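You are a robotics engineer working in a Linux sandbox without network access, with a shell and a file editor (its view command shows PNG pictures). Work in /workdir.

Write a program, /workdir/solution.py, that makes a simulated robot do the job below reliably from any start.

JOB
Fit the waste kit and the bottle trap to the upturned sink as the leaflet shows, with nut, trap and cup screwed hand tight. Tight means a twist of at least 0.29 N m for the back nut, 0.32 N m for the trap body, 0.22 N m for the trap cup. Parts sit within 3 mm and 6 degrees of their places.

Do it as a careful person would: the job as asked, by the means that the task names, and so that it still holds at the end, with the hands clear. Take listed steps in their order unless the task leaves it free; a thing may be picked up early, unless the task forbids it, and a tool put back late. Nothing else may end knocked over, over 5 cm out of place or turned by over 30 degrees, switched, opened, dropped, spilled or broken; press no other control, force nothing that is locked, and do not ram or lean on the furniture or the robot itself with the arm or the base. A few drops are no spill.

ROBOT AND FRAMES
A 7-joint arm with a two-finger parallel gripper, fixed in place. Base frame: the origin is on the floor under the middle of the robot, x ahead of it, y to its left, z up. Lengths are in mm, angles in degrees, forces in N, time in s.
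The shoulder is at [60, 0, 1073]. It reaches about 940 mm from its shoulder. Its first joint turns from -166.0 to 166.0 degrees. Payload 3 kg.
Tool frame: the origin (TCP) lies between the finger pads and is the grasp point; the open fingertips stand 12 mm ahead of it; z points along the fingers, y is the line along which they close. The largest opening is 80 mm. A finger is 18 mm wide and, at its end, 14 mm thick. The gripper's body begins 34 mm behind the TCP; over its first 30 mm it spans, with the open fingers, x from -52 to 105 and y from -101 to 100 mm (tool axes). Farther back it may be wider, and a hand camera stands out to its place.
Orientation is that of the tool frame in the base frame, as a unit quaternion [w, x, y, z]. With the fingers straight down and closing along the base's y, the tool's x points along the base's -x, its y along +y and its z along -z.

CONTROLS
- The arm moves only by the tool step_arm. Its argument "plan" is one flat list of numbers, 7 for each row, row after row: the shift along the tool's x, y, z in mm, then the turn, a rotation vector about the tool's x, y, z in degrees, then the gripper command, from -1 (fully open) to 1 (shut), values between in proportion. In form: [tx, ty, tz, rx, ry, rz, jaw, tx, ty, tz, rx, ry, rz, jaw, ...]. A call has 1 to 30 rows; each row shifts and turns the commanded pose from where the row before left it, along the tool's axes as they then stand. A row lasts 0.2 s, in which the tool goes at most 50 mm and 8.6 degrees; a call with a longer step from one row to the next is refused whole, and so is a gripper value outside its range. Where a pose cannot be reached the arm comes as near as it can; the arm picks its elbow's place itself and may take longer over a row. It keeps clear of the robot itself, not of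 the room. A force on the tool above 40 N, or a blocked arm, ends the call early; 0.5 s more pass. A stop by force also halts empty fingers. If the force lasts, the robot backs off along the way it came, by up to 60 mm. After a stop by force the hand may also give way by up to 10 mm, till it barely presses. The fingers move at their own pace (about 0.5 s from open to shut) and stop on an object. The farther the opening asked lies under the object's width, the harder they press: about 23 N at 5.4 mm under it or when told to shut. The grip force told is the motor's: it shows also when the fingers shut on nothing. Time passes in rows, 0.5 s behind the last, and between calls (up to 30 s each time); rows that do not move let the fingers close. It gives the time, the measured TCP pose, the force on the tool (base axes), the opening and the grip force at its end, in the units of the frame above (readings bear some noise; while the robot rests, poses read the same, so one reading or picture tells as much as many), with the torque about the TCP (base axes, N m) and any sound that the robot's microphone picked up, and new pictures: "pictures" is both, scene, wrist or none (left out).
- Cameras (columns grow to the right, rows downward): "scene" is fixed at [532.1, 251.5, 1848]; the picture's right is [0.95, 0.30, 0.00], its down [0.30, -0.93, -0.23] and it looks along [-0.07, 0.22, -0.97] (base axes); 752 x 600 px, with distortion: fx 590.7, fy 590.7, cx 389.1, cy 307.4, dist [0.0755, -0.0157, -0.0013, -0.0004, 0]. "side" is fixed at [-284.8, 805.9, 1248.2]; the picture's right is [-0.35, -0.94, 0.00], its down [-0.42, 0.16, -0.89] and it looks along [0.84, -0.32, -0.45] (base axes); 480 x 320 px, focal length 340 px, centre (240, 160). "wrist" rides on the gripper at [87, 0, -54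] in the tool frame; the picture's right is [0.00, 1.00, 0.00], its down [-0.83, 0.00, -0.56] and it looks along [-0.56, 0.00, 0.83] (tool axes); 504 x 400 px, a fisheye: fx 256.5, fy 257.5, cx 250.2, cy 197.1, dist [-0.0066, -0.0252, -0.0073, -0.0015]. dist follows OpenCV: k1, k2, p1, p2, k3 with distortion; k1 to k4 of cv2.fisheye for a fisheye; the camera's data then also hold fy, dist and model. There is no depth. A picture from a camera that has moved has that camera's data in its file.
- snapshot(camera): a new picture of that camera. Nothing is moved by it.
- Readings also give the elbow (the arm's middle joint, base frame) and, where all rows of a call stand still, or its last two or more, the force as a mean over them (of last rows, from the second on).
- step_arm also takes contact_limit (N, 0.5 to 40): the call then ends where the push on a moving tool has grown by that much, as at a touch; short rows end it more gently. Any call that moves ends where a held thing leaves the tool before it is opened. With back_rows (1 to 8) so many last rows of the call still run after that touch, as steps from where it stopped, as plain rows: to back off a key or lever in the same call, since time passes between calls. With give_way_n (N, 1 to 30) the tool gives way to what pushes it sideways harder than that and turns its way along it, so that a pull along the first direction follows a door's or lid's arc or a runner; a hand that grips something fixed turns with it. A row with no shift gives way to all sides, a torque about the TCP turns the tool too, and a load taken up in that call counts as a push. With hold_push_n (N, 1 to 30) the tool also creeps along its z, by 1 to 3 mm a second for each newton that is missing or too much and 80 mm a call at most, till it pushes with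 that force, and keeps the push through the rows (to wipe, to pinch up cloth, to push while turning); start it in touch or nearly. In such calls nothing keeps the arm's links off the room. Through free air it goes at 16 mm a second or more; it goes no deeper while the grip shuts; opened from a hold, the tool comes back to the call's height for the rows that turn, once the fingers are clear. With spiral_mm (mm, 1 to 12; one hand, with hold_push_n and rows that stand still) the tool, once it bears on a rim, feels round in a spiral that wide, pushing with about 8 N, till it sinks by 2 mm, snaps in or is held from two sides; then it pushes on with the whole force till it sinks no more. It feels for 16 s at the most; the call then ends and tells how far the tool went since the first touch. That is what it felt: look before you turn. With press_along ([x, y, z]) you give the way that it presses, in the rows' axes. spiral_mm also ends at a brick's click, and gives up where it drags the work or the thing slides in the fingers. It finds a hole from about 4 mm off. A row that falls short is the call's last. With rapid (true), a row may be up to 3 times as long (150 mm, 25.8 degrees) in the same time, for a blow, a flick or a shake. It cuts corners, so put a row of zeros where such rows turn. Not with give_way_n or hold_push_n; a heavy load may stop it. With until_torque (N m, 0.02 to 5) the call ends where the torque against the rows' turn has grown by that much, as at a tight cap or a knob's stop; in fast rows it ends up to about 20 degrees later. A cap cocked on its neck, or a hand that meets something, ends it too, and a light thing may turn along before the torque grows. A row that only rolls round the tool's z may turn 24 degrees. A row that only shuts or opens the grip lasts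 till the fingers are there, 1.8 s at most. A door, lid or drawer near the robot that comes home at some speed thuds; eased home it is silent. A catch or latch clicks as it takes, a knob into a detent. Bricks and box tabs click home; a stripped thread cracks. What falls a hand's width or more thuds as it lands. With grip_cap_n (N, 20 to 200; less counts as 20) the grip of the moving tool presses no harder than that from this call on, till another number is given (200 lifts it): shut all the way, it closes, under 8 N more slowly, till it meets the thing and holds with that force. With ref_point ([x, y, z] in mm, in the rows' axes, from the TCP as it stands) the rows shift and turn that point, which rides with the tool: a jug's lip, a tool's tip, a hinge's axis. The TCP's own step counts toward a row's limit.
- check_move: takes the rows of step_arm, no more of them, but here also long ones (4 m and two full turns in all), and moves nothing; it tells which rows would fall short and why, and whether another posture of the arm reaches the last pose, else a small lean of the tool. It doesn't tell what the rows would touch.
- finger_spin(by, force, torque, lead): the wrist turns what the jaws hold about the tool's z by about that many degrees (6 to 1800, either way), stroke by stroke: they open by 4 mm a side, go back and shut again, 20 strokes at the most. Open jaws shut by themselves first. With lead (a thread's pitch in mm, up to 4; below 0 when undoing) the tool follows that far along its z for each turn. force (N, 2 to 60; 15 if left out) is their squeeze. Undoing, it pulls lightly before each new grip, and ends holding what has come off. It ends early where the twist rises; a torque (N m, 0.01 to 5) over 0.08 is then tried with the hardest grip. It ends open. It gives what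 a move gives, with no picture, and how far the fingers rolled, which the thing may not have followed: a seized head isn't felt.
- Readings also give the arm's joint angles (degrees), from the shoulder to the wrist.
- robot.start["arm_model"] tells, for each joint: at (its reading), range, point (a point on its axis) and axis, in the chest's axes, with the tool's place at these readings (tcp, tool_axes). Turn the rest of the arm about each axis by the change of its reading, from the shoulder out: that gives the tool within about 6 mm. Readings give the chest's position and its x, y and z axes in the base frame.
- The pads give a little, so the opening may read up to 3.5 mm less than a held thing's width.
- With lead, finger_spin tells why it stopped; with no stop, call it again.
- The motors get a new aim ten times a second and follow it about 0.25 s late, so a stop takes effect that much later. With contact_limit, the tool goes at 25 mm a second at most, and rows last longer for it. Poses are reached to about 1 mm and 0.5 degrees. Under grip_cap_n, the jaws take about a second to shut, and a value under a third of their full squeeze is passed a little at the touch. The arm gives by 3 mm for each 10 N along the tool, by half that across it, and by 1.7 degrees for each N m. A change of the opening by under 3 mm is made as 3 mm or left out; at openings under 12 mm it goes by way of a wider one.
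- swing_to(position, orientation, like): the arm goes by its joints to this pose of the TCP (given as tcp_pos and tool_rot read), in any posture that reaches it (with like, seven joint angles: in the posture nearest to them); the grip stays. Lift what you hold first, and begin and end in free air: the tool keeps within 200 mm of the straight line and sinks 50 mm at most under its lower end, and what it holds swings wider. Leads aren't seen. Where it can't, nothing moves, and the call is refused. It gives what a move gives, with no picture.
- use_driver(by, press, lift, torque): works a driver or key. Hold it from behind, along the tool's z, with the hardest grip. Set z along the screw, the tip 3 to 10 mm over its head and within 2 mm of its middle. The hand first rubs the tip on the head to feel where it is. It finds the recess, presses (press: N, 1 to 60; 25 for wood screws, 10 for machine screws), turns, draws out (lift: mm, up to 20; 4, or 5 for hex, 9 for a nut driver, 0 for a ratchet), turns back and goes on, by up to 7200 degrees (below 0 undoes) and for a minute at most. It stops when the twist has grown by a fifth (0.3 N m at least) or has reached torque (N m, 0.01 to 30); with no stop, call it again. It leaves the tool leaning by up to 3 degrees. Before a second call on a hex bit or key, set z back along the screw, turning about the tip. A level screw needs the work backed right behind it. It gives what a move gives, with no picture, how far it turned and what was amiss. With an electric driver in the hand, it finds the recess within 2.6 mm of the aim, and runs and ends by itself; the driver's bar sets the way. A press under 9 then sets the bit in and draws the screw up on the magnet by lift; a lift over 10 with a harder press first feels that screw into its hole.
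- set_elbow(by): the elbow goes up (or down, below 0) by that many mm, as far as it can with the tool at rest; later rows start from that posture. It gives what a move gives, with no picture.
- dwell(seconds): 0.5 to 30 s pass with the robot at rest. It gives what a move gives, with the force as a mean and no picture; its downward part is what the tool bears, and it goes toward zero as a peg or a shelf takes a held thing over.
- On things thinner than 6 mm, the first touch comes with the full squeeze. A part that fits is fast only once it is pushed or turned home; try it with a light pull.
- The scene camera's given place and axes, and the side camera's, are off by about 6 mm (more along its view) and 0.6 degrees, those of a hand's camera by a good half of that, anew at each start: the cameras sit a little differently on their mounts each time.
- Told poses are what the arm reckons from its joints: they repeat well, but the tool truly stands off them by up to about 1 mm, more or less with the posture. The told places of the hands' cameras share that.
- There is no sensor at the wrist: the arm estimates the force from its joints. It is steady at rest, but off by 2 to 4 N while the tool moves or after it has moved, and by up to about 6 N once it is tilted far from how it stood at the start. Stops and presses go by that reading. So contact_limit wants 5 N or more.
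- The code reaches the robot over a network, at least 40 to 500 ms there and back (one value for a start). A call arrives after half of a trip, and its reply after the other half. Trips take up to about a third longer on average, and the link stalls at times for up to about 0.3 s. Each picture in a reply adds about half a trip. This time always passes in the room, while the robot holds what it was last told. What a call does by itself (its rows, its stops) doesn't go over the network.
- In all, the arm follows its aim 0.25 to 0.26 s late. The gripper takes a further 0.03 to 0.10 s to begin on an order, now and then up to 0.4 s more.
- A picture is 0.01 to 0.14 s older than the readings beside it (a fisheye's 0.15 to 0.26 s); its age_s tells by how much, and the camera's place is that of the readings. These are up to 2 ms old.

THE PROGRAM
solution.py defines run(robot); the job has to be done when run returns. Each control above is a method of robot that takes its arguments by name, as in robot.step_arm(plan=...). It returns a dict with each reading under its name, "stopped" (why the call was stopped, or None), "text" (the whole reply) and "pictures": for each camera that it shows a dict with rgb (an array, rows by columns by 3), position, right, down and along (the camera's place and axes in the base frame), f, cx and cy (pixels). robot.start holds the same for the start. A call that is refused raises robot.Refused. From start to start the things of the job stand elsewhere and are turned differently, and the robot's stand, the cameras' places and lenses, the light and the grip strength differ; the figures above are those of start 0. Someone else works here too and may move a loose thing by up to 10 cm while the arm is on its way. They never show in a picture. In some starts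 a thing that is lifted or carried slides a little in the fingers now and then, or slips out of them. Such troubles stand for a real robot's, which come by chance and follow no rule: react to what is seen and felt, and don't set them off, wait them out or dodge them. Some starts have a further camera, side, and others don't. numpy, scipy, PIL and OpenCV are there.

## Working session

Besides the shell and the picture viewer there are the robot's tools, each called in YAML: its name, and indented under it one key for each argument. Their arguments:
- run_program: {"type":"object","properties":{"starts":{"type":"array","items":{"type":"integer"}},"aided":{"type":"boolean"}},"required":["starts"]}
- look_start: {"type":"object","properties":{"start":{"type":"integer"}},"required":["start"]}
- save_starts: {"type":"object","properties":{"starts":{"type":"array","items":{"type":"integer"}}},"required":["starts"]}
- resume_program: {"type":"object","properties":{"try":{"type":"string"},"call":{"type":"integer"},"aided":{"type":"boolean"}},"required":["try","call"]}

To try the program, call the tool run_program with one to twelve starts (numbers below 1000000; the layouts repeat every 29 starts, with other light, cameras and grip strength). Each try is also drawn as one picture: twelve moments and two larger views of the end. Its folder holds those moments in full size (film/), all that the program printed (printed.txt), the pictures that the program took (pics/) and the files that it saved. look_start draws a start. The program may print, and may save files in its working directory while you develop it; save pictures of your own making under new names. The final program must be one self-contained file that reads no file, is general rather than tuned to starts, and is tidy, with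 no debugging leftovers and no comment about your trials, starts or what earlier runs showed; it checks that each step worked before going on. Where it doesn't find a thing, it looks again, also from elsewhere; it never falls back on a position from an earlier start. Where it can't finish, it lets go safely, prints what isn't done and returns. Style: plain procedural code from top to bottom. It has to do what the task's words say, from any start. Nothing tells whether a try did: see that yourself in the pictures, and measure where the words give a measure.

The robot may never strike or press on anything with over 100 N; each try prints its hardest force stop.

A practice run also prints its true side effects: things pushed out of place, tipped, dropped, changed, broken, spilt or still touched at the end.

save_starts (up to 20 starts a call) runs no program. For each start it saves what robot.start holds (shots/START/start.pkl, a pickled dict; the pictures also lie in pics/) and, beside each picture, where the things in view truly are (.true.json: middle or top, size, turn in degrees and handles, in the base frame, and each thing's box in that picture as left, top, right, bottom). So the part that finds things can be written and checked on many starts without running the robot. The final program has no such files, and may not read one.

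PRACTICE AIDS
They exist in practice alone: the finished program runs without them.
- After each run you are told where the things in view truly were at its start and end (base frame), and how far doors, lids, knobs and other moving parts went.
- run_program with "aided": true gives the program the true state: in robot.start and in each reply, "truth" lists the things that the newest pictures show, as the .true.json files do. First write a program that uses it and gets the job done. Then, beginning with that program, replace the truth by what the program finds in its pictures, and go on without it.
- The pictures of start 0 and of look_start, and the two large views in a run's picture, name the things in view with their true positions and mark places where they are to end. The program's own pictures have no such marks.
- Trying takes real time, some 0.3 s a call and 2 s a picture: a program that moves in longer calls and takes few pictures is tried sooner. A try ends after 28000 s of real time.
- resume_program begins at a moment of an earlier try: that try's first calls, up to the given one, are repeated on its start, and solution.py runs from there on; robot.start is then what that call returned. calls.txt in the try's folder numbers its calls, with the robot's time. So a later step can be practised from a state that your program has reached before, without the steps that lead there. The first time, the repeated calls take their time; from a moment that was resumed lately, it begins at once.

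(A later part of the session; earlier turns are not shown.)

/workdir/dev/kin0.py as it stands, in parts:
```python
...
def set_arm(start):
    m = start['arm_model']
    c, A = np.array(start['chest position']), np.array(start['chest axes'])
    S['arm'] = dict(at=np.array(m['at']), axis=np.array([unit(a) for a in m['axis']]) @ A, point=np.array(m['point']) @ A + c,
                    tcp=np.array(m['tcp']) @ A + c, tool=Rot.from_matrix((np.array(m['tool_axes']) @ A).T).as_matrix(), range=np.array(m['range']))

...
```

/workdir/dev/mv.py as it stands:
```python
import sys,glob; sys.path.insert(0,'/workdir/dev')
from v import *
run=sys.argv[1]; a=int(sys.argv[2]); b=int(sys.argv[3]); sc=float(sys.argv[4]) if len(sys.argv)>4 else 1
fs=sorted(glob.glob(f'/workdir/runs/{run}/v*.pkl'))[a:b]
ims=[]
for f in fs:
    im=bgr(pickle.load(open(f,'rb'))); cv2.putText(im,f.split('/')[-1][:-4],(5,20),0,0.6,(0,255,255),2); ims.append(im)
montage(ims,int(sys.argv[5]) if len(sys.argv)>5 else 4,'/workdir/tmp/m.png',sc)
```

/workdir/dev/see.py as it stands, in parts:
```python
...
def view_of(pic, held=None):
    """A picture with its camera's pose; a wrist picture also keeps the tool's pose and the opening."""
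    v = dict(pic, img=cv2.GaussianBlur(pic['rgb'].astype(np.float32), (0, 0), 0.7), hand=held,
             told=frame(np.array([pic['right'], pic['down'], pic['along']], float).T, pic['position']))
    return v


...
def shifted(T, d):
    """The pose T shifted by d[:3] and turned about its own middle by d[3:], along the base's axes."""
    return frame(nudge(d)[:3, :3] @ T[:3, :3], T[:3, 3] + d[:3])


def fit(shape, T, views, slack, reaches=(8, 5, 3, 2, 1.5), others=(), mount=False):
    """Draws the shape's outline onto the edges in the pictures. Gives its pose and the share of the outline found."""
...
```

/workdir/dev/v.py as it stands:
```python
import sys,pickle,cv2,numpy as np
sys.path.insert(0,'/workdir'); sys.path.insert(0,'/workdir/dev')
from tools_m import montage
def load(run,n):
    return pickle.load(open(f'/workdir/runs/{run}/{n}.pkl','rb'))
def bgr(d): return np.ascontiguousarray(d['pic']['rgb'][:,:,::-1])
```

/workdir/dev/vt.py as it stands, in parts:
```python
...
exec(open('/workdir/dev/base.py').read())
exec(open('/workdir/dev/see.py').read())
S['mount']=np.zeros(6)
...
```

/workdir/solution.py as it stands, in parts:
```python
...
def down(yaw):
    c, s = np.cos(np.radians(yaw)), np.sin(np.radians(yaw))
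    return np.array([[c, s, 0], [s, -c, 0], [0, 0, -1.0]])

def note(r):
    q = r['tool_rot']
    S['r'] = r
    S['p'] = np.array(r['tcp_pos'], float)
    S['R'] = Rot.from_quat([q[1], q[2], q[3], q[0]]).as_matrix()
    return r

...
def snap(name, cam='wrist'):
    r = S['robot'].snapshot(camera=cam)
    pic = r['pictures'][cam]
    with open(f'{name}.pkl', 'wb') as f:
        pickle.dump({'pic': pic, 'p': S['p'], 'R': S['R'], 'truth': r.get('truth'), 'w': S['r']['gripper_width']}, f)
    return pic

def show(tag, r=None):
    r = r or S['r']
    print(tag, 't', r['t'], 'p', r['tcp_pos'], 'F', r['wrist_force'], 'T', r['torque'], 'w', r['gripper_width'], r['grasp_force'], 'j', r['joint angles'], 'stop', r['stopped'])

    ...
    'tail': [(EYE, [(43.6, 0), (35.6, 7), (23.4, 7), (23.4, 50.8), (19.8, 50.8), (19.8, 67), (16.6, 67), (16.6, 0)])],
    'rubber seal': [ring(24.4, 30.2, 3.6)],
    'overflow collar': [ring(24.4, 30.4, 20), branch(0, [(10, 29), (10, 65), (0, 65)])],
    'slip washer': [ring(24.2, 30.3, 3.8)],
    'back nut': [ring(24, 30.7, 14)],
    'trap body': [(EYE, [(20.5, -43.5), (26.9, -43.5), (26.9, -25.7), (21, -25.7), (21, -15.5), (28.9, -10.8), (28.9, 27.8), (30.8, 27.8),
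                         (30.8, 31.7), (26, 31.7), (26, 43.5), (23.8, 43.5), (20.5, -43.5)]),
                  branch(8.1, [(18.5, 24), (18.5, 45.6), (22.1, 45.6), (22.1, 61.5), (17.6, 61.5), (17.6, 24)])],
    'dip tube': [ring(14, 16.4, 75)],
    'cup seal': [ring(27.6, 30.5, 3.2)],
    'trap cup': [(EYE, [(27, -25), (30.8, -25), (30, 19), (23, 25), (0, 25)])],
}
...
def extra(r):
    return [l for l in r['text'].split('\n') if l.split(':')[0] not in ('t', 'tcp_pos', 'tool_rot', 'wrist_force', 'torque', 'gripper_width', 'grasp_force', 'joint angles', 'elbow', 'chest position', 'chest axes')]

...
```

View /workdir/tmp/m.png

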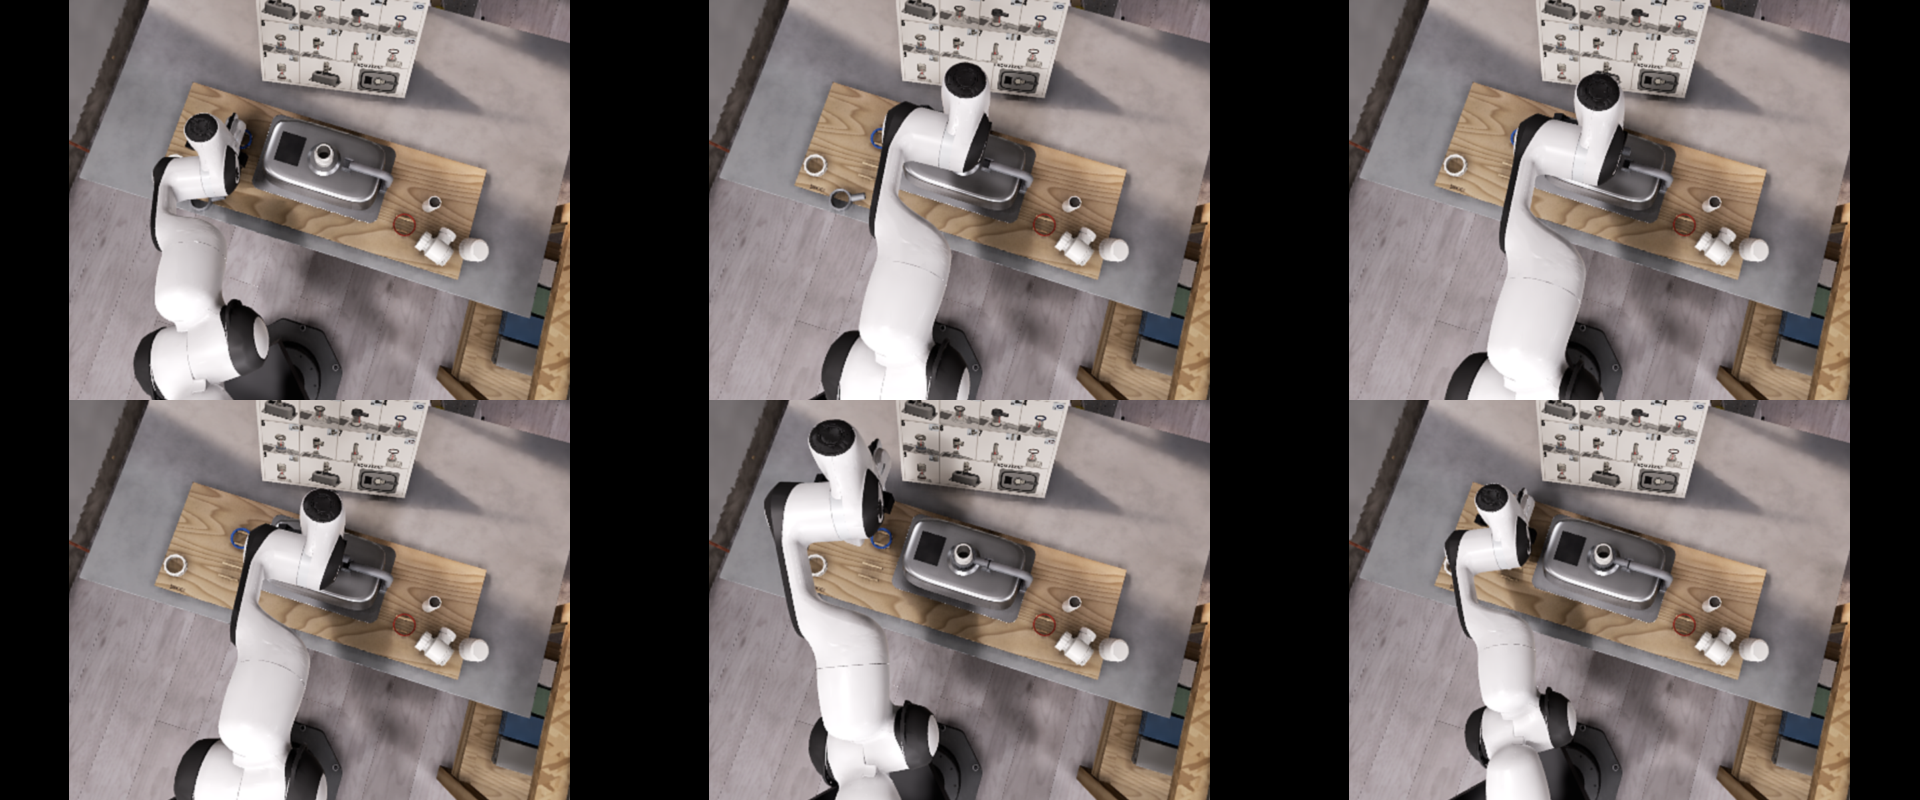

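```bash
mkdir -p /workdir/src; cd /workdir/src; cat > p1.py <<'E'
"""Fits the waste kit and the bottle trap to the upturned sink, in the leaflet's order.

Lengths are in mm and angles in degrees. A pose is a 4 x 4 frame in the base frame. The parts are
found by drawing their known outlines onto the edges in the pictures.
"""
import cv2
import numpy as np
from numpy.linalg import inv, norm
from scipy.spatial.transform import Rotation as Rot

S = {}  # what is known of the robot and of the things on the table


# ---------------------------------------------------------------- frames

def unit(v):
    return np.asarray(v, float) / (norm(v, axis=-1, keepdims=True) + 1e-12)


def frame(R, p):
    T = np.zeros(np.shape(R)[:-2] + (4, 4))
    T[..., :3, :3], T[..., :3, 3], T[..., 3, 3] = R, p, 1
    return T


def shift(x=0, y=0, z=0):
    return frame(np.eye(3), (x, y, z))


def turn(axis, angle):
    return frame(Rot.from_euler(axis, angle, degrees=True).as_matrix(), 0)


def nudge(d):
    """The frame of a shift d[:3] and a turn d[3:]."""
    return frame(Rot.from_rotvec(np.radians(d[3:])).as_matrix(), d[:3])


def shifted(T, d):
    """The pose T shifted by d[:3] and turned about its own middle by d[3:], along the base's axes."""
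    return frame(nudge(d)[:3, :3] @ T[:3, :3], T[:3, 3] + d[:3])


def apply(T, P):
    return P @ np.swapaxes(T[..., :3, :3], -1, -2) + (T[:3, 3] if T.ndim == 2 else T[..., None, :3, 3])


def apart(A, B):
    """The distance and the angle between two poses."""
    return norm(A[:3, 3] - B[:3, 3]), np.degrees(Rot.from_matrix(A[:3, :3].T @ B[:3, :3]).magnitude())


def heading(T):
    return np.degrees(np.arctan2(T[..., 1, 0], T[..., 0, 0]))


def lean(T):
    """How far the z axis is off the vertical, up or down."""
    return np.degrees(np.arccos(np.minimum(np.abs(T[..., 2, 2]), 1)))


def wrap(angle):
    return (angle + 180) % 360 - 180


EYE = np.eye(4)
DOWN = turn('x', 180)


# ---------------------------------------------------------------- the things

def ring(inner, outer, height):
    return EYE, [(inner, -height / 2), (outer, -height / 2), (outer, height / 2), (inner, height / 2), (inner, -height / 2)]


def branch(z, profile):
    return shift(z=z) @ turn('y', 90), profile


SEAL, COLLAR, WASHER, NUT, BODY, TUBE, CUP_SEAL, CUP = PARTS = (
    'rubber seal', 'overflow collar', 'slip washer', 'back nut', 'trap body', 'dip tube', 'cup seal', 'trap cup')

# A shape is a list of turned pieces: the frame of the piece's axis and its profile (radius, height).
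TAIL = [(EYE, [(43.6, 0), (35.6, 7), (23.4, 7), (23.4, 50.8), (19.8, 50.8), (19.8, 67), (16.6, 67), (16.6, 0)])]
SHAPE = {
    SEAL: [ring(24.4, 30.2, 3.6)],
    COLLAR: [ring(24.4, 30.4, 20), branch(0, [(10, 29), (10, 65), (0, 65)])],
    WASHER: [ring(24.2, 30.3, 3.8)],
    NUT: [ring(24, 30.7, 14)],
    BODY: [(EYE, [(20.5, -43.5), (26.9, -43.5), (26.9, -25.7), (21, -25.7), (21, -15.5), (28.9, -10.8), (28.9, 27.8),
                  (30.8, 27.8), (30.8, 31.7), (26, 31.7), (26, 43.5), (23.8, 43.5), (20.5, -43.5)]),
           branch(8.1, [(18.5, 24), (18.5, 45.6), (22.1, 45.6), (22.1, 61.5), (17.6, 61.5), (17.6, 24)])],
    TUBE: [ring(14, 16.4, 75)],
    CUP_SEAL: [ring(27.6, 30.5, 3.2)],
    CUP: [(EYE, [(27, -25), (30.8, -25), (30, 19), (23, 25), (0, 25)])],
}
TABLE, BOARD, SINK_TOP = 740, 752, 852  # heights over the floor
RAILS = {SEAL: (-250, -60), WASHER: (-250, 40), CUP_SEAL: (260, -60)}  # on the board
E
cat > p2.py <<'E'


# ---------------------------------------------------------------- reach and clearance

def learn_arm(start):
    model, chest, axes = start['arm_model'], np.array(start['chest position']), np.array(start['chest axes'])
    S['zero'], S['range'] = np.array(model['at']), np.array(model['range']).T
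    S['axes'], S['points'] = unit(np.array(model['axis']) @ axes), np.array(model['point']) @ axes + chest
    S['flange'] = frame(Rot.from_matrix((np.array(model['tool_axes']) @ axes).T).as_matrix(), model['tcp'] @ axes + chest)


def forward(Q):
    """The tool's poses, the joints' axes and the joints' points in the postures Q."""
    R, t = np.tile(np.eye(3), (len(Q), 1, 1)), np.zeros((len(Q), 3))
    axes, points = [], []
    for axis, point, angle in zip(S['axes'], S['points'], np.radians(Q - S['zero']).T):
        axes.append(R @ axis)
        points.append(R @ point + t)
        K = np.cross(np.eye(3), axis)
        R = R @ (np.eye(3) + np.sin(angle)[:, None, None] * K + (1 - np.cos(angle))[:, None, None] * (K @ K))
        t = points[-1] - R @ point
    return frame(R, t) @ S['flange'], np.stack(axes, 1), np.stack(points, 1)


def postures(T):
    """Elbow-up postures for the tool poses T, and by how many degrees each stays inside the useful joint ranges."""
    goal, along = T[:, :3, 3], T[:, :3, 2]
    wrist = goal - 200 * along - S['points'][0]
    Q = np.tile([0.0, 35, 0, 95, 0, 65, 0], (len(T), 1))
    Q[:, 0] = np.degrees(np.arctan2(wrist[:, 1], wrist[:, 0]))
    ease = np.array([1, 1, 0.3, 1, 1, 1])
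    for _ in range(22):
        F, axes, points = forward(Q)
        miss = np.c_[goal - F[:, :3, 3], 300 * (along - F[:, :3, 2])]
        J = np.concatenate([np.cross(axes, F[:, None, :3, 3] - points), 300 * np.cross(axes, F[:, None, :3, 2])], 2)
        J = J[:, :6] * ease[:, None]
        step = np.degrees(np.linalg.solve(J @ J.swapaxes(1, 2) + 200 * np.eye(6), J @ miss[..., None])[..., 0]) * ease
        Q[:, :6] += step / np.maximum(1, np.abs(step).max(1, keepdims=True) / 20)
    roll = np.degrees(np.arctan2((T[:, :3, 0] * F[:, :3, 1]).sum(1), (T[:, :3, 0] * F[:, :3, 0]).sum(1)))
    low, high = S['range'] + [[0, 0, 0, 30, 0, 0, 10], [0, 0, 0, -10, 0, -4, -10]]
    middle = (low[6] + high[6]) / 2
    Q[:, 6] = wrap(roll - middle) + middle
    return Q, np.where(norm(miss, axis=1) < 2, np.minimum(Q - low, high - Q).min(1), -99)


def pieces(name, T):
    """A part's pieces as solids: pose, half sizes and corner radius."""
    for F, profile in SHAPE[name]:
        r, z = np.array(profile).T
        yield T @ F @ shift(z=(z.max() + z.min()) / 2), (r.max(), r.max(), np.ptp(z) / 2), r.max()


def solids(skip=None):
    """All that the arm and its load must keep clear of."""
    board, sink, leaflet = S['board'], S['sink'], S['leaflet']
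    out = [(board @ shift(0, 200, -62), (800, 420, 50), 0),
           (board @ shift(z=-6), (440, 160, 6), 0),
           (sink @ shift(z=-99), (186, 114, 2), 10),
           (sink @ shift(z=-50), (163, 91, 50), 35),
           (sink @ shift(z=33), (31, 31, 34), 31),
           (sink @ shift(110, 0, 16), (80, 17, 17), 0),
           (sink @ shift(178, 0, -30), (15, 13, 55), 0),
           (leaflet @ shift(0, 150, -60), (215, 150, 62), 0)]
    out += [(board @ shift(u, v + side, 4), (33, 3, 4), 0) for u, v in RAILS.values() for side in (-17, 17)]
    for name, T in S['at'].items():
        if name != skip:
            out += pieces(name, T)
    return out


def gaps(P, skip=None):
    """How far each of the points is from the nearest solid."""
    best = np.full(P.shape[:-1], np.inf)
    for T, half, r in solids(skip):
        q = np.abs((P - T[:3, 3]) @ T[:3, :3]) - half
        x, y, z = q[..., 0] + r, q[..., 1] + r, q[..., 2]
        side = np.hypot(np.maximum(x, 0), np.maximum(y, 0)) + np.minimum(np.maximum(x, y), 0) - r
        best = np.minimum(best, np.hypot(np.maximum(side, 0), np.maximum(z, 0)) + np.minimum(np.maximum(side, z), 0))
    return best


def hand_balls(opening):
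    """Balls (x, y, z, radius) in the tool frame that cover the fingers, the hand and its camera, with their margins."""
    half = opening / 2
    balls = [(x, s * (half + y), z, r) for s in (1, -1) for x in (-9, 9)
             for y, z, r in ((0, 12, 0), (14, 12, 0), (0, 0, 0), (15, -2, 1), (19, -14, 3), (24, -28, 4))]
    balls += [(x, y, z, 5) for y in np.linspace(-101, 101, 11) for x, z in ((-24, -34), (24, -34), (-32, -75), (32, -75))]
    balls += [(x, y, z, 6) for y in (-25, 25) for x, z in ((-50, -45), (62, -38), (102, -40), (105, -85))]
    balls += [(0, y, -105, 42) for y in (-65, 65)] + [(0, 0, z, 66) for z in (-135, -200, -250)] + [(70, 0, -110, 40)]
    return np.array(balls, float)


def hull(name):
    """Points on a part's outside, in its own frame."""
    a = np.radians(np.arange(0, 360, 30))
    return np.vstack([apply(T, np.c_[r * np.cos(a), r * np.sin(a), z + 0 * a])
                      for T, half, r in pieces(name, EYE) for z in (-half[2], half[2])])


def clearance(T, Q, opening, skip=None):
    """The least gap between the arm and the solids, for each of the tool poses T with its posture."""
    balls, points = hand_balls(opening), forward(Q)[2]
    forearm = np.stack([points[:, 4] + k * (points[:, 3] - points[:, 4]) for k in (0, 0.25, 0.5, 1)], 1)
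    return (gaps(np.concatenate([apply(T, balls[:, :3]), forearm], 1), skip) - np.r_[balls[:, 3], 85, 90, 85, 85]).min(1)


# ---------------------------------------------------------------- moving

def note(reply):
    w, x, y, z = reply['tool_rot']
    S['reply'], S['opening'] = reply, reply['gripper_width']
    S['tool'] = frame(Rot.from_quat([x, y, z, w]).as_matrix(), reply['tcp_pos'])
    return reply


def step(rows, **options):
    plan = [float(x) for row in rows for x in (*row, S['jaw'])]
    return note(S['robot'].step_arm(plan=plan, **options))


def jaws(opening):
    S['jaw'] = 1 - opening / 40
    step([np.zeros(6)])


def follow(poses, mm=30, degrees=7, **options):
    """Moves the tool in straight lines through the poses. Tells why it stopped on the way, or None."""
    rows, ends, A = [], [], S['tool']
    for B in poses:
        D = inv(A) @ B
        d = np.r_[D[:3, 3], np.degrees(Rot.from_matrix(D[:3, :3]).as_rotvec())]
        n = int(max(norm(d[:3]) / mm, norm(d[3:]) / degrees)) + 1
        for i in range(n):
            rows.append(np.r_[d[:3] @ nudge(d * i / n)[:3, :3], d[3:]] / n)
            ends.append(A @ nudge(d * (i + 1) / n))
        A = B
    for i in range(0, len(rows), 30):
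        if step(rows[i:i + 30], **options)['stopped']:
            return S['reply']['stopped']
        distance, angle = apart(S['tool'], ends[:i + 30][-1])
        if distance > 6 or angle > 4:
            return 'the arm fell short'
    return None


def move(*poses, **options):
    why = follow(poses, **options)
    if why:
        raise RuntimeError(why)


def settle(T):
    """Takes out the last millimetre of a move in free air."""
    for _ in range(3):
        distance, angle = apart(S['tool'], T)
        if distance > 0.45 or angle > 0.5:
            move(T, mm=10)


def raised(T, height):
    """The pose T brought up to that height, and drawn in a little where the arm is stretched."""
    up = max(0, height - T[2, 3])
    out = (T[:3, 3] - S['points'][0]) * [1, 1, 0]
    return shifted(T, np.r_[[0, 0, up] - unit(out) * np.clip(norm(out) - 740, 0, 0.3 * up), 0, 0, 0])


def travel(goal):
    """Goes to a pose in free air by the lowest way that clears all things."""
    name, now = S['held'], np.array(S['reply']['joint angles'])
    for height in range(int(min(S['tool'][2, 3], goal[2, 3])), 1300, 25):
        ends = np.array([raised(S['tool'], height), raised(goal, height)])
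        a, b = postures(ends)[0]
        a[6] = now[6] + wrap(a[6] - now[6])
        distance = apart(*ends)[0]
        Q = np.linspace(a, b, int(max(distance / 20, np.abs(b - a).max() / 6)) + 2)
        way = forward(Q)[0]
        way[[0, -1]] = ends
        room = clearance(way, Q, S['opening'], name)
        if name:
            room = np.minimum(room, gaps(apply(way @ S['grip'], hull(name)), name).min(1))
        if room.min() > 18 or (distance < 60 and room.min() > min(room[0], room[-1]) - 2 > 3):
            break
    move(*way, goal)
E
cat > ../dev/dbg2.py <<'E'

import pickle
def begin(robot):
    np.set_printoptions(suppress=True, linewidth=200, precision=2)
    S.update(robot=robot, jaw=-1, held=None, at={}, mount=np.zeros(6))
    learn_arm(robot.start if 'arm_model' in robot.start else pickle.load(open('/workdir/shots/0/start.pkl', 'rb')))
    note(robot.dwell(seconds=0.5))
def show(tag):
    r = S['reply']
    print(tag, 't', r['t'], 'p', r['tcp_pos'], 'F', r['wrist_force'], 'T', r['torque'], 'w', r['gripper_width'], 'j', np.round(r['joint angles']), 'stop', r['stopped'])
def extra(r):
    return [l for l in r['text'].split('\n') if l.split(':')[0] not in ('t', 'tcp_pos', 'tool_rot', 'wrist_force', 'torque', 'gripper_width', 'grasp_force', 'joint angles', 'elbow', 'chest position', 'chest axes', 'stops so far', 'mean force')]
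def wrist(name='', cam='wrist'):
    S['n'] = S.get('n', 0) + 1
    r = S['robot'].snapshot(camera=cam); pic = r['pictures'][cam]
    pickle.dump({'pic': pic, 'p': S['tool'][:3, 3], 'R': S['tool'][:3, :3], 'truth': r.get('truth'), 'w': S['opening']}, open(f"v{S['n']:03d}_{name}.pkl", 'wb'))
    return view_of(pic, (S['tool'], S['opening']))
def tp(n):
    for t in S['robot'].snapshot(camera='wrist').get('truth') or []:
        if t['name'] == n:
            print('   TRUE', n, t['centre'], t['yaw'], t['tilt'], t['foot_top_z']); return t
def ps(T):
    return f"{T[:3, 3]} z {T[:3, 2]} yaw {heading(T):.1f}"
def in_hand(n, slack=(2, 2, 2, 3, 3, 3)):
    T, q = fit(SHAPE[n], S['tool'] @ S['grip'], [wrist('held')], slack, (10, 8, 6, 4, 3, 2, 1.5))
    G = inv(S['tool']) @ T
    print('  in hand', n, ps(G), round(q, 2), 'moved', np.array(apart(G, S['grip'])))
    S['grip'] = G
E
cd ..; python3 - <<'E'
import re
s=open('dev/see.py').read()
for f in ('frame','nudge','apply','shifted'):
    s=re.sub(r'def %s\(.*?\n\n\n'%f,'',s,flags=re.S,count=1)
open('dev/see2.py','w').write(s)
E
cat > dev/e10.py <<'E'

def run(robot):
    begin(robot); S['mount'] = np.array([-0.86, 1.54, 1.75, 0.05, 0.3, 0.2])
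    S['board'] = shift(474, 559, 752) @ turn('z', -45); S['sink'] = shift(493, 580, 852) @ turn('z', -45); S['leaflet'] = shift(628, 777, 740) @ turn('z', -35) @ turn('x', 63)
    T = np.array([[0.897, 0.09, 0.433, 651.108], [0.423, 0.105, -0.9, 240.357], [-0.126, 0.99, 0.057, 781.48], [0.0, 0.0, 0.0, 1.0]])
    T[:3, :3] = Rot.from_matrix(T[:3, :3]).as_matrix()
    S['at'] = {BODY: T, TUBE: shift(701, 347, 789), CUP: shift(746, 187, 773)}
    n = BODY
    def top_grasp(th, side, flip):
        c, s = np.cos(np.radians(th)), np.sin(np.radians(th))
        z = np.array([0, -side * c, -s]); y = np.array([flip, 0, 0.]); x = np.cross(y, z)
        y0 = -3 - 5 * np.cos(np.radians(2 * th)) ** 2 + 12 * c - 9 * s
        return frame(np.c_[x, y, z], [0, side * y0, 33.3 + 9 * c + 12 * s])
    C = np.array([top_grasp(th, 1, f) for th in (0, 15, 30, 45) for f in (1, -1)])
    Q, m = postures(T @ C); print(m, clearance(T @ C, Q, 68, n))
    g = top_grasp(0, 1, 1)
    P = np.array([S['board'] @ shift(u, v, 43.5) @ turn('z', a) for u, v in ((-370, -60), (-330, -120), (-100, -125), (100, -125)) for a in range(0, 360, 30)])
    for f in (1, -1):
        g = top_grasp(0, 1, f)
        Q, m = postures(P @ g); cl = clearance(P @ g, Q, 68, n)
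        print(np.round(m).reshape(4, -1)); print(np.round(cl).reshape(4, -1))
E
cat src/p1.py src/p2.py dev/see2.py dev/dbg2.py dev/e10.py > solution.py
python3 - <<'E'
import pickle,time
exec(open('/workdir/solution.py').read())
class R:
    start=pickle.load(open('/workdir/shots/0/start.pkl','rb'))
    def dwell(s,**k): return s.start
t=time.time(); run(R()); print(time.time()-t)
print(postures(S['tool'][None]))
E
```

```text
[21.39 56.53 36.8  55.24 48.49 52.43 47.83 47.83] [  5.55   5.55  -0.53  -0.53  -8.02  -8.02 -17.99 -17.99]
[[-99. -99. -99. -99. -99. -24.  -6. -26.  21.  36. -99. -99.]
 [-99. -99. -99. -99. -99. -18.   0. -37.  19.  46.  29. -99.]
 [-99. -99. -99. -20. -10.   3.  15.   1.  31.  44.  38. -99.]
 [-99. -99. -17. -10.   1.  14. -64.  24.  37.  48.  30. -99.]]
[[-24. -24. -13. -13. -13. -24. -19. -67. -24. -69. -80. -24.]
 [-24. -24. -24. -24. -17. -13. -13. -16. -17. -24. -80. -40.]
 [-80. -61. -51. -31. -13. -13. -12. -13. -13. -45. -80. -80.]
 [-80. -80. -80. -45. -13. -13. -12. -13. -13. -29. -55. -58.]]
[[-99. -99. -99. -99. -99.  25.  41. -26.  21.  36. -99. -99.]
 [-99. -99. -99. -99. -99.  40.  39. -37.  19.  46.  29. -99.]
 [-99. -99. -99.  31.  48.  43.  15.   1.  38.  52.  38. -99.]
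 [-99. -99.  30.  48.  43.  27. -64.  27.  42.  48.  30. -99.]]
[[ 20.  20.  30.  30.  30.  22.  28. -67.  20. -69. -80. -11.]
 [ 20.  20.  20.  25.  25.  30.  31. -16.  25.  -9. -80. -40.]
 [-80. -61. -51. -31.  17.  30.  32.  30. -11. -45. -80. -80.]
 [-80. -80. -80. -45. -11.  30.  31.  30.  17. -29. -55. -58.]]
0.03878426551818848
(array([[ 88.69,  -0.52,  -0.  , 118.94,   0.  ,  61.47,  88.68]]), array([20.32]))
```

```bash
cd /workdir; python3 - <<'E'
s=open('dev/e10.py').read()
s=s[:s.index('    C = np.array([top_grasp')]
s+='''    g = top_grasp(0, 1, -1); G = T @ g
    jaws(70); travel(G @ shift(z=-50)); show('pre')
    move(G, mm=8, contact_limit=8); settle(G); jaws(0); show('grip'); wrist('grip')
    S['grip'] = inv(S['tool']) @ T; S['held'] = n
    move(shift(z=25) @ S['tool'], mm=8); in_hand(n); tp(n)
    P = S['board'] @ shift(-330, -110, 43.5) @ turn('z', 270)
    travel(shift(z=30) @ P @ inv(S['grip'])); show('over'); in_hand(n); tp(n)
    r = note(robot.set_elbow(by=100)); show('elbow'); print(extra(r))
    W = P @ inv(S['grip'])
    move(shift(z=8) @ W, mm=8); print(follow([shift(z=-4) @ W], mm=2, contact_limit=6)); show('down'); tp(n)
    jaws(75); S['held'] = None; move(S['tool'] @ shift(z=-45), mm=15); tp(n)
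    S['at'][n] = P
    V = []
    for a in (-40, 40):
        travel(P @ shift(z=100) @ turn('z', a) @ DOWN); V.append(wrist('stand')); show('look')
    T, q = fit(SHAPE[n], P, V, [5, 5, 1, 1, 1, 5], (12, 8, 6, 4, 3, 2, 1.5)); print(ps(T), q); S['at'][n] = T
    G = T @ shift(z=45.5) @ DOWN
    move(shift(z=25) @ G); jaws(66); move(G, mm=8, contact_limit=8); settle(G); jaws(0); show('grip')
    S['grip'] = inv(S['tool']) @ T; S['held'] = n
    move(shift(z=25) @ S['tool'], mm=8); in_hand(n); tp(n)
    P = S['sink'] @ shift(z=67 + 43.5 + 30) @ turn('z', -90)
    travel(P @ inv(S['grip'])); in_hand(n); show('above')
    S['sink'], q = fit(TAIL, S['sink'], [wrist('tail')], [3, 3, .1, .01, .01, .01], others=[(SHAPE[n], S['tool'] @ S['grip']), (SHAPE[NUT], S['sink'] @ shift(z=42))]); print(ps(S['sink']), q)
    W = S['sink'] @ shift(z=67 + 43.5 + 4) @ turn('z', -90) @ inv(S['grip'])
    move(W, mm=10); settle(W); wrist('above')
    print(follow([shift(z=-20) @ W], mm=2, contact_limit=6)); show('down'); tp(n); wrist('on')
    for k in range(8):
        r = note(robot.finger_spin(by=180, force=15, torque=0.42, lead=2.3)); show('spin'); print(extra(r)); tp(n); wrist('spun')
        if r['stopped']: break
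    S['jaw'] = -1; S['held'] = None
    move(shift(z=50) @ S['tool']); wrist('done')
'''
open('dev/e11.py','w').write(s)
E
cat src/p1.py src/p2.py dev/see2.py dev/dbg2.py dev/e11.py > solution.py; tail -1 runs/013_start9/calls.txt
```

```text
165 275.6 s step_arm
```

resume_program:
  try: "runs/013_start9"
  call: 156
  aided: true

```text
start 9: the program ran to its end; ended at 453 s after 71 calls; force stops 0; side effects: none; picture: runs/014_start9/film.png
truly, at the start (base frame, mm): rubber seal middle [255.0, 693.0, 762.0], turned -45.0 degrees; overflow collar middle [165.0, 651.0, 762.0], turned -17.0 degrees; slip washer middle [325.0, 764.0, 762.0], turned -45.0 degrees; dip tube middle [701.0, 347.0, 789.0], turned 4.0 degrees; cup seal middle [615.0, 332.0, 762.0], turned -45.0 degrees; back nut middle [128.0, 779.0, 759.0], turned 157.0 degrees; trap body middle [664.0, 247.0, 780.0], turned 25.0 degrees; trap cup middle [746.0, 187.0, 773.0], turned -126.0 degrees
truly, at the end (base frame, mm): overflow collar middle [505.0, 568.0, 873.0], turned -45.0 degrees; dip tube middle [701.0, 347.0, 789.0], turned 4.0 degrees; cup seal middle [615.0, 332.0, 762.0], turned -45.0 degrees; back nut middle [492.0, 581.0, 894.0], turned 117.0 degrees; trap body middle [482.0, 568.0, 947.0], turned -129.0 degrees; trap cup middle [746.0, 186.0, 773.0], turned -126.0 degrees; upturned sink middle [494.0, 578.0, 835.0], turned -45.0 degrees; sink kit board middle [474.0, 559.0, 750.0], turned -45.0 degrees; sink leaflet middle [683.0, 856.0, 873.0], turned -35.0 degrees
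 45.93] z [ 0.   -0.02 -1.  ] yaw 0.7 0.73 moved [0.57 0.11]
above t 326.8 p [491.7, 579.6, 1037.8] F [-1.0, 2.8, 0.8] T [-0.4, -0.09, -0.06] w 53.4 j [ 67.  36. -19.  74.  10.  73.   3.] stop None
[493.23 580.32 852.  ] z [-0. -0.  1.] yaw -45.0 0.8333333333333334
stopped in row 9: the force on the tool changed by as much as was asked; the commanded pose now lies on the row's line, as far along as the tool got
down t 334.0 p [492.0, 580.4, 998.8] F [-1.5, 0.0, 2.3] T [0.04, -0.22, -0.03] w 53.4 j [ 67.  37. -18.  78.  10.  67.   2.] stop stopped in row 9: the force on the tool changed by as much as was asked; the commanded pose now lies on the row's line, as far along as the tool got
   TRUE trap body [481.0, 569.0, 953.0] -135.0 0 [910.0, 997.0]
spin t 350.7 p [492.8, 580.9, 997.5] F [0.1, 0.8, -1.2] T [-0.15, -0.04, 0.14] w 68.2 j [58. 36. -6. 77.  3. 67.  6.] stop None
['fingers rolled: 180.0', 'strokes: 3']
   TRUE trap body [502.0, 593.0, 952.0] 50.0 0 [909.0, 996.0]
spin t 368.0 p [492.9, 581.2, 996.9] F [-0.3, 2.9, -1.6] T [-0.37, -0.13, 0.03] w 68.1 j [52. 36.  2. 78. -3. 67. 10.] stop None
['fingers rolled: 180.0', 'strokes: 3']
   TRUE trap body [482.0, 568.0, 951.0] -129.0 0 [908.0, 995.0]
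spin t 385.2 p [491.9, 580.5, 995.9] F [0.2, -0.6, 1.7] T [0.11, -0.08, 0.04] w 67.6 j [50. 36.  6. 77. -6. 67. 11.] stop None
['fingers rolled: 180.0', 'strokes: 3']
   TRUE trap body [501.0, 594.0, 950.0] 58.0 0 [907.0, 994.0]
spin t 402.7 p [491.9, 580.5, 994.4] F [0.1, 0.9, -0.4] T [-0.09, 0.03, 0.05] w 66.6 j [48. 36.  8. 77. -8. 68. 12.] stop None
['fingers rolled: 180.0', 'strokes: 3']
   TRUE trap body [484.0, 567.0, 949.0] -123.0 0 [905.0, 992.0]
spin t 419.4 p [491.7, 581.7, 993.6] F [0.0, 1.8, 2.2] T [-0.09, 0.01, -0.14] w 66.8 j [47. 36. 10. 77. -9. 67. 13.] stop None
['fingers rolled: 180.0', 'strokes: 3']
   TRUE trap body [488.0, 596.0, 948.0] 104.0 0 [905.0, 992.0]
spin t 436.3 p [492.2, 581.1, 992.8] F [-0.9, 1.8, -1.7] T [-0.11, -0.02, 0.09] w 67.6 j [ 46.  37.  11.  77. -11.  68.  14.] stop None
['fingers rolled: 180.0', 'strokes: 3']
   TRUE trap body [495.0, 566.0, 947.0] -78.0 0 [903.0, 990.0]
spin t 450.9 p [492.3, 581.1, 993.0] F [-2.7, 2.7, 2.3] T [-0.45, -0.35, -0.02] w 66.8 j [ 46.  37.  11.  78. -10.  67.  18.] stop the twist at the wrist rose to the torque asked for
['fingers rolled: 55.0', 'strokes: 2', 'stopped: the twist at the wrist rose to the torque asked for']
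   TRUE trap body [482.0, 568.0, 947.0] -129.0 0 [903.0, 990.0]
```

```bash
cd /workdir; head -c 2600 runs/014_start9/printed.txt; python3 dev/mv.py 014_start9 0 20 0.8 5
```

```text
pre t 271.3 p [674.0, 207.8, 838.3] F [-0.5, -1.2, 1.4] T [0.08, -0.09, 0.02] w 70.0 j [  5.  39.  17.  98. -19.  53. -84.] stop None
grip t 278.3 p [669.2, 202.8, 787.0] F [0.7, 0.8, 1.0] T [-0.02, 0.02, 0.09] w 52.9 j [  5.  44.  15.  98. -21.  48. -83.] stop None
  in hand trap body [-42.3   -0.05   3.91] z [ 1.   -0.   -0.01] yaw -90.2 0.73 moved [1.02 0.63]
   TRUE trap body [664.0, 247.0, 805.0] 25.0 86 [766.0, 843.0]
over t 291.9 p [167.6, 713.3, 869.6] F [0.7, -2.7, -2.1] T [-0.48, 0.63, -0.59] w 52.9 j [34. 60. 42. 96. 82. 52. 30.] stop None
  in hand trap body [-43.31  -0.24   3.95] z [ 1.   -0.01 -0.01] yaw -90.3 0.71 moved [1.02 0.33]
   TRUE trap body [154.0, 704.0, 827.0] -135.0 0 [783.0, 870.0]
elbow t 294.1 p [167.1, 713.8, 869.8] F [1.1, -1.8, -4.1] T [-0.29, 0.71, -0.44] w 52.9 j [ 60.  50.  10.  96. 104.  72.  31.] stop None
['out of reach, approached as far as the arm can: row 1']
stopped in row 7: the force on the tool changed by as much as was asked; the commanded pose now lies on the row's line, as far along as the tool got
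down t 297.4 p [166.2, 712.4, 838.5] F [-0.5, -3.7, -0.2] T [-0.42, 0.42, -0.72] w 52.9 j [ 61.  54.   8.  94. 104.  73.  30.] stop stopped in row 7: the force on the tool changed by as much as was asked; the commanded pose now lies on the row's line, as far along as the tool got
   TRUE trap body [153.0, 702.0, 796.0] -134.0 0 [752.0, 840.0]
   TRUE trap body [153.0, 702.0, 795.0] -134.0 0 [752.0, 839.0]
look t 305.5 p [162.5, 714.7, 896.0] F [0.2, 0.4, -0.6] T [-0.17, 0.04, 0.06] w 75.0 j [ 97.  43. -19.  83.  16.  56.  69.] stop None
look t 309.6 p [163.0, 714.8, 895.6] F [-0.1, 2.2, 0.1] T [-0.19, 0.0, 0.02] w 75.0 j [86. 42. -5. 83.  4. 56. -6.] stop None
[164.49 713.32 795.77] z [ 0.   -0.01  1.  ] yaw -134.4 0.752157829839704
grip t 319.4 p [164.8, 712.4, 841.4] F [0.1, 1.4, 0.4] T [-0.26, 0.04, -0.02] w 53.4 j [ 91.  47. -12.  84.  11.  50.  30.] stop None
  in hand trap body [-1.15 -0.15 45.82] z [ 0.   -0.02 -1.  ] yaw 0.7 0.76 moved [1.25 1.1 ]
   TRUE trap body [154.0, 702.0, 821.0] -135.0 1 [777.0, 865.0]
  in hand trap body [-0.6  -0.02 45.93] z [ 0.   -0.02 -1.  ] yaw 0.7 0.73 moved [0.57 0.11]
above t 326.8 p [491.7, 579.6, 1037.8] F [-1.0, 2.8, 0.8] T [-0.4, -0.09, -0.06] w 53.4 j [ 67.  36. -19.  74.  10.  73.   3.] stop None
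[493.23 580.32 852.  ] z [-0. -0.  1.] yaw -45.0 0.8333333333333334
stopped in row 9: the force on the tool changed by as much as was asked; the commanded pose now lies on the row's line, as far along as the tool got
down t 334.0 p [492.0, 580.4, 998.8] F [-1.5, 0.0, 2.3] 
```

View /workdir/tmp/m.png

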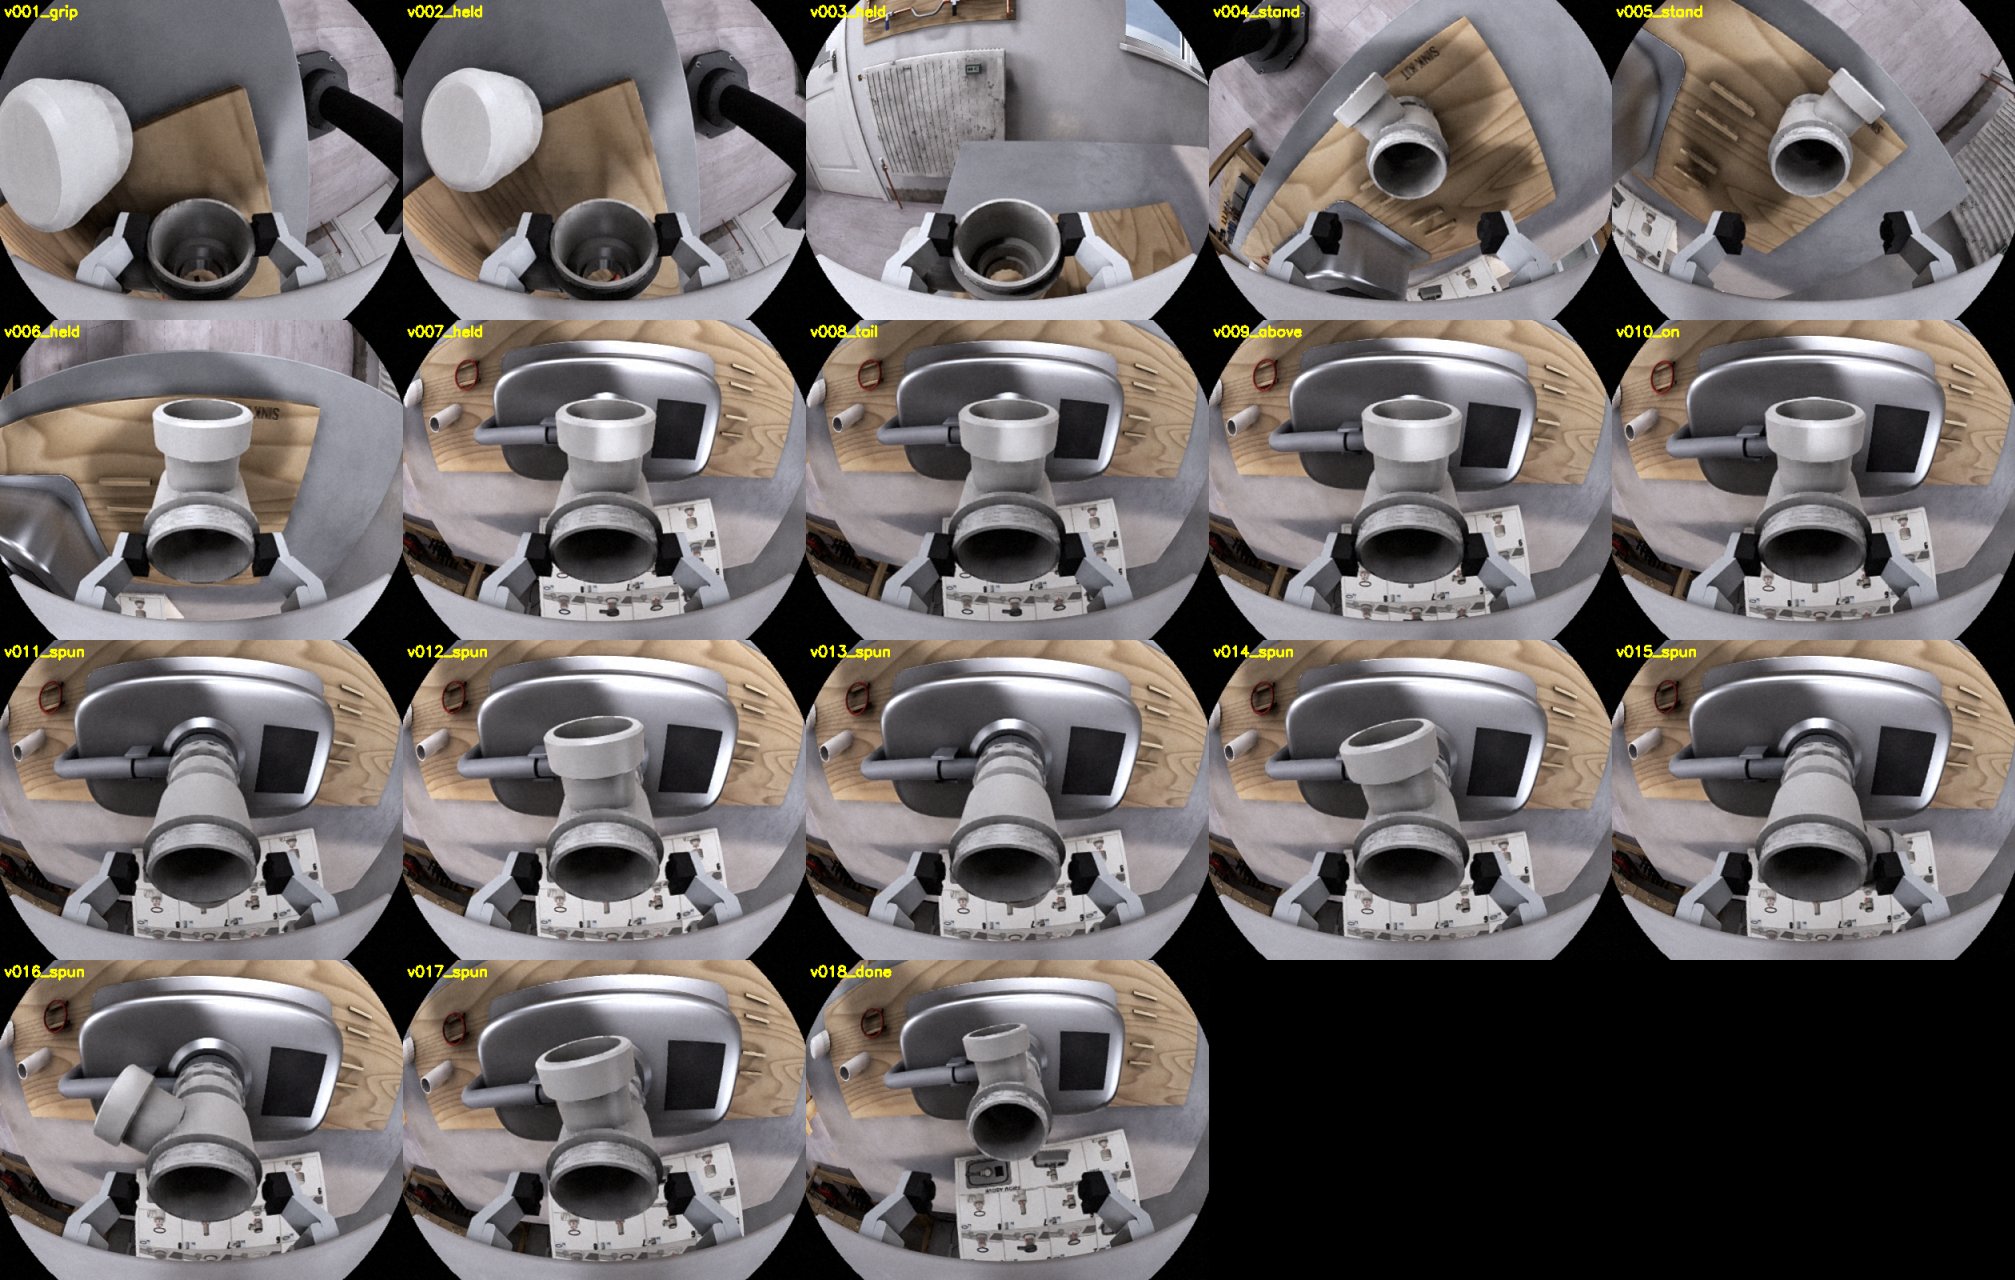

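```bash
cd /workdir
python3 - <<'E'
s=open('dev/e11.py').read()
s=s.replace("G = T @ shift(z=45.5) @ DOWN","G = T @ shift(z=45.5) @ turn('z', 180) @ DOWN")
s=s.replace("    move(shift(z=25) @ G); jaws(66)","    travel(shift(z=25) @ G); jaws(66)")
s=s.replace(" @ turn('z', -90)","")
s=s.replace("turn('z', 270)","turn('z', 270)")
s=s[:s.index("    for k in range(8):")]
s+='''    r = note(robot.finger_spin(by=1500, force=15, torque=0.4, lead=2.3)); show('spin'); print(extra(r)); tp(n); wrist('spun')
    for tq in (0.4, 0.5, 0.6, 0.7):
        r = note(robot.finger_spin(by=90, force=30, torque=tq, lead=2.3)); show('spin'); print(extra(r)); tp(n); tp('upturned sink')
    S['jaw'] = -1; S['held'] = None
    move(shift(z=50) @ S['tool']); wrist('done')
    S['at'][n] = S['sink'] @ shift(z=94.5)
    n = TUBE; T = S['at'][n]
    travel(T @ shift(z=90) @ turn('z', 200) @ DOWN); jaws(50)
    T, q = fit(SHAPE[n], T, [wrist('tube')], [5, 5, .3, .1, .1, .1]); print(ps(T), q)
    G = T @ shift(z=37.5 - 1) @ turn('z', 200) @ DOWN
    move(G, mm=8, contact_limit=8); settle(G); jaws(0); show('grip')
    S['grip'] = inv(S['tool']) @ T; S['held'] = n
    move(shift(z=25) @ S['tool'], mm=8); in_hand(n); tp(n)
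    P = S['sink'] @ shift(z=138 + 37.5 + 25) @ turn('z', -20)
    travel(P @ inv(S['grip'])); in_hand(n); show('above')
    B, q = fit(SHAPE[BODY], S['at'][BODY], [wrist('body')], [3, 3, .5, .3, .3, 5], others=[(SHAPE[n], S['tool'] @ S['grip'])]); print(ps(B), q)
    W = shift(*B[:2, 3], 1030) @ turn('z', -65) @ inv(S['grip'])
    move(W, mm=10); settle(W); wrist('above')
    move(shift(z=-35) @ W, mm=5, contact_limit=8); show('in'); tp(n)
    for k in range(22):
        r = step([[0, 0, 1.5, 0, 0, 0], np.zeros(6), np.zeros(6)]); print(r['tcp_pos'], r['wrist_force'], extra(r))
        if r['wrist_force'][2] > 25 or r['stopped']: break
    tp(n); wrist('in')
    jaws(50); S['held'] = None; move(shift(z=40) @ S['tool']); tp(n); wrist('in')
'''
open('dev/e12.py','w').write(s)
E
cat src/p1.py src/p2.py dev/see2.py dev/dbg2.py dev/e12.py > solution.py
```

```text
(no output)
```

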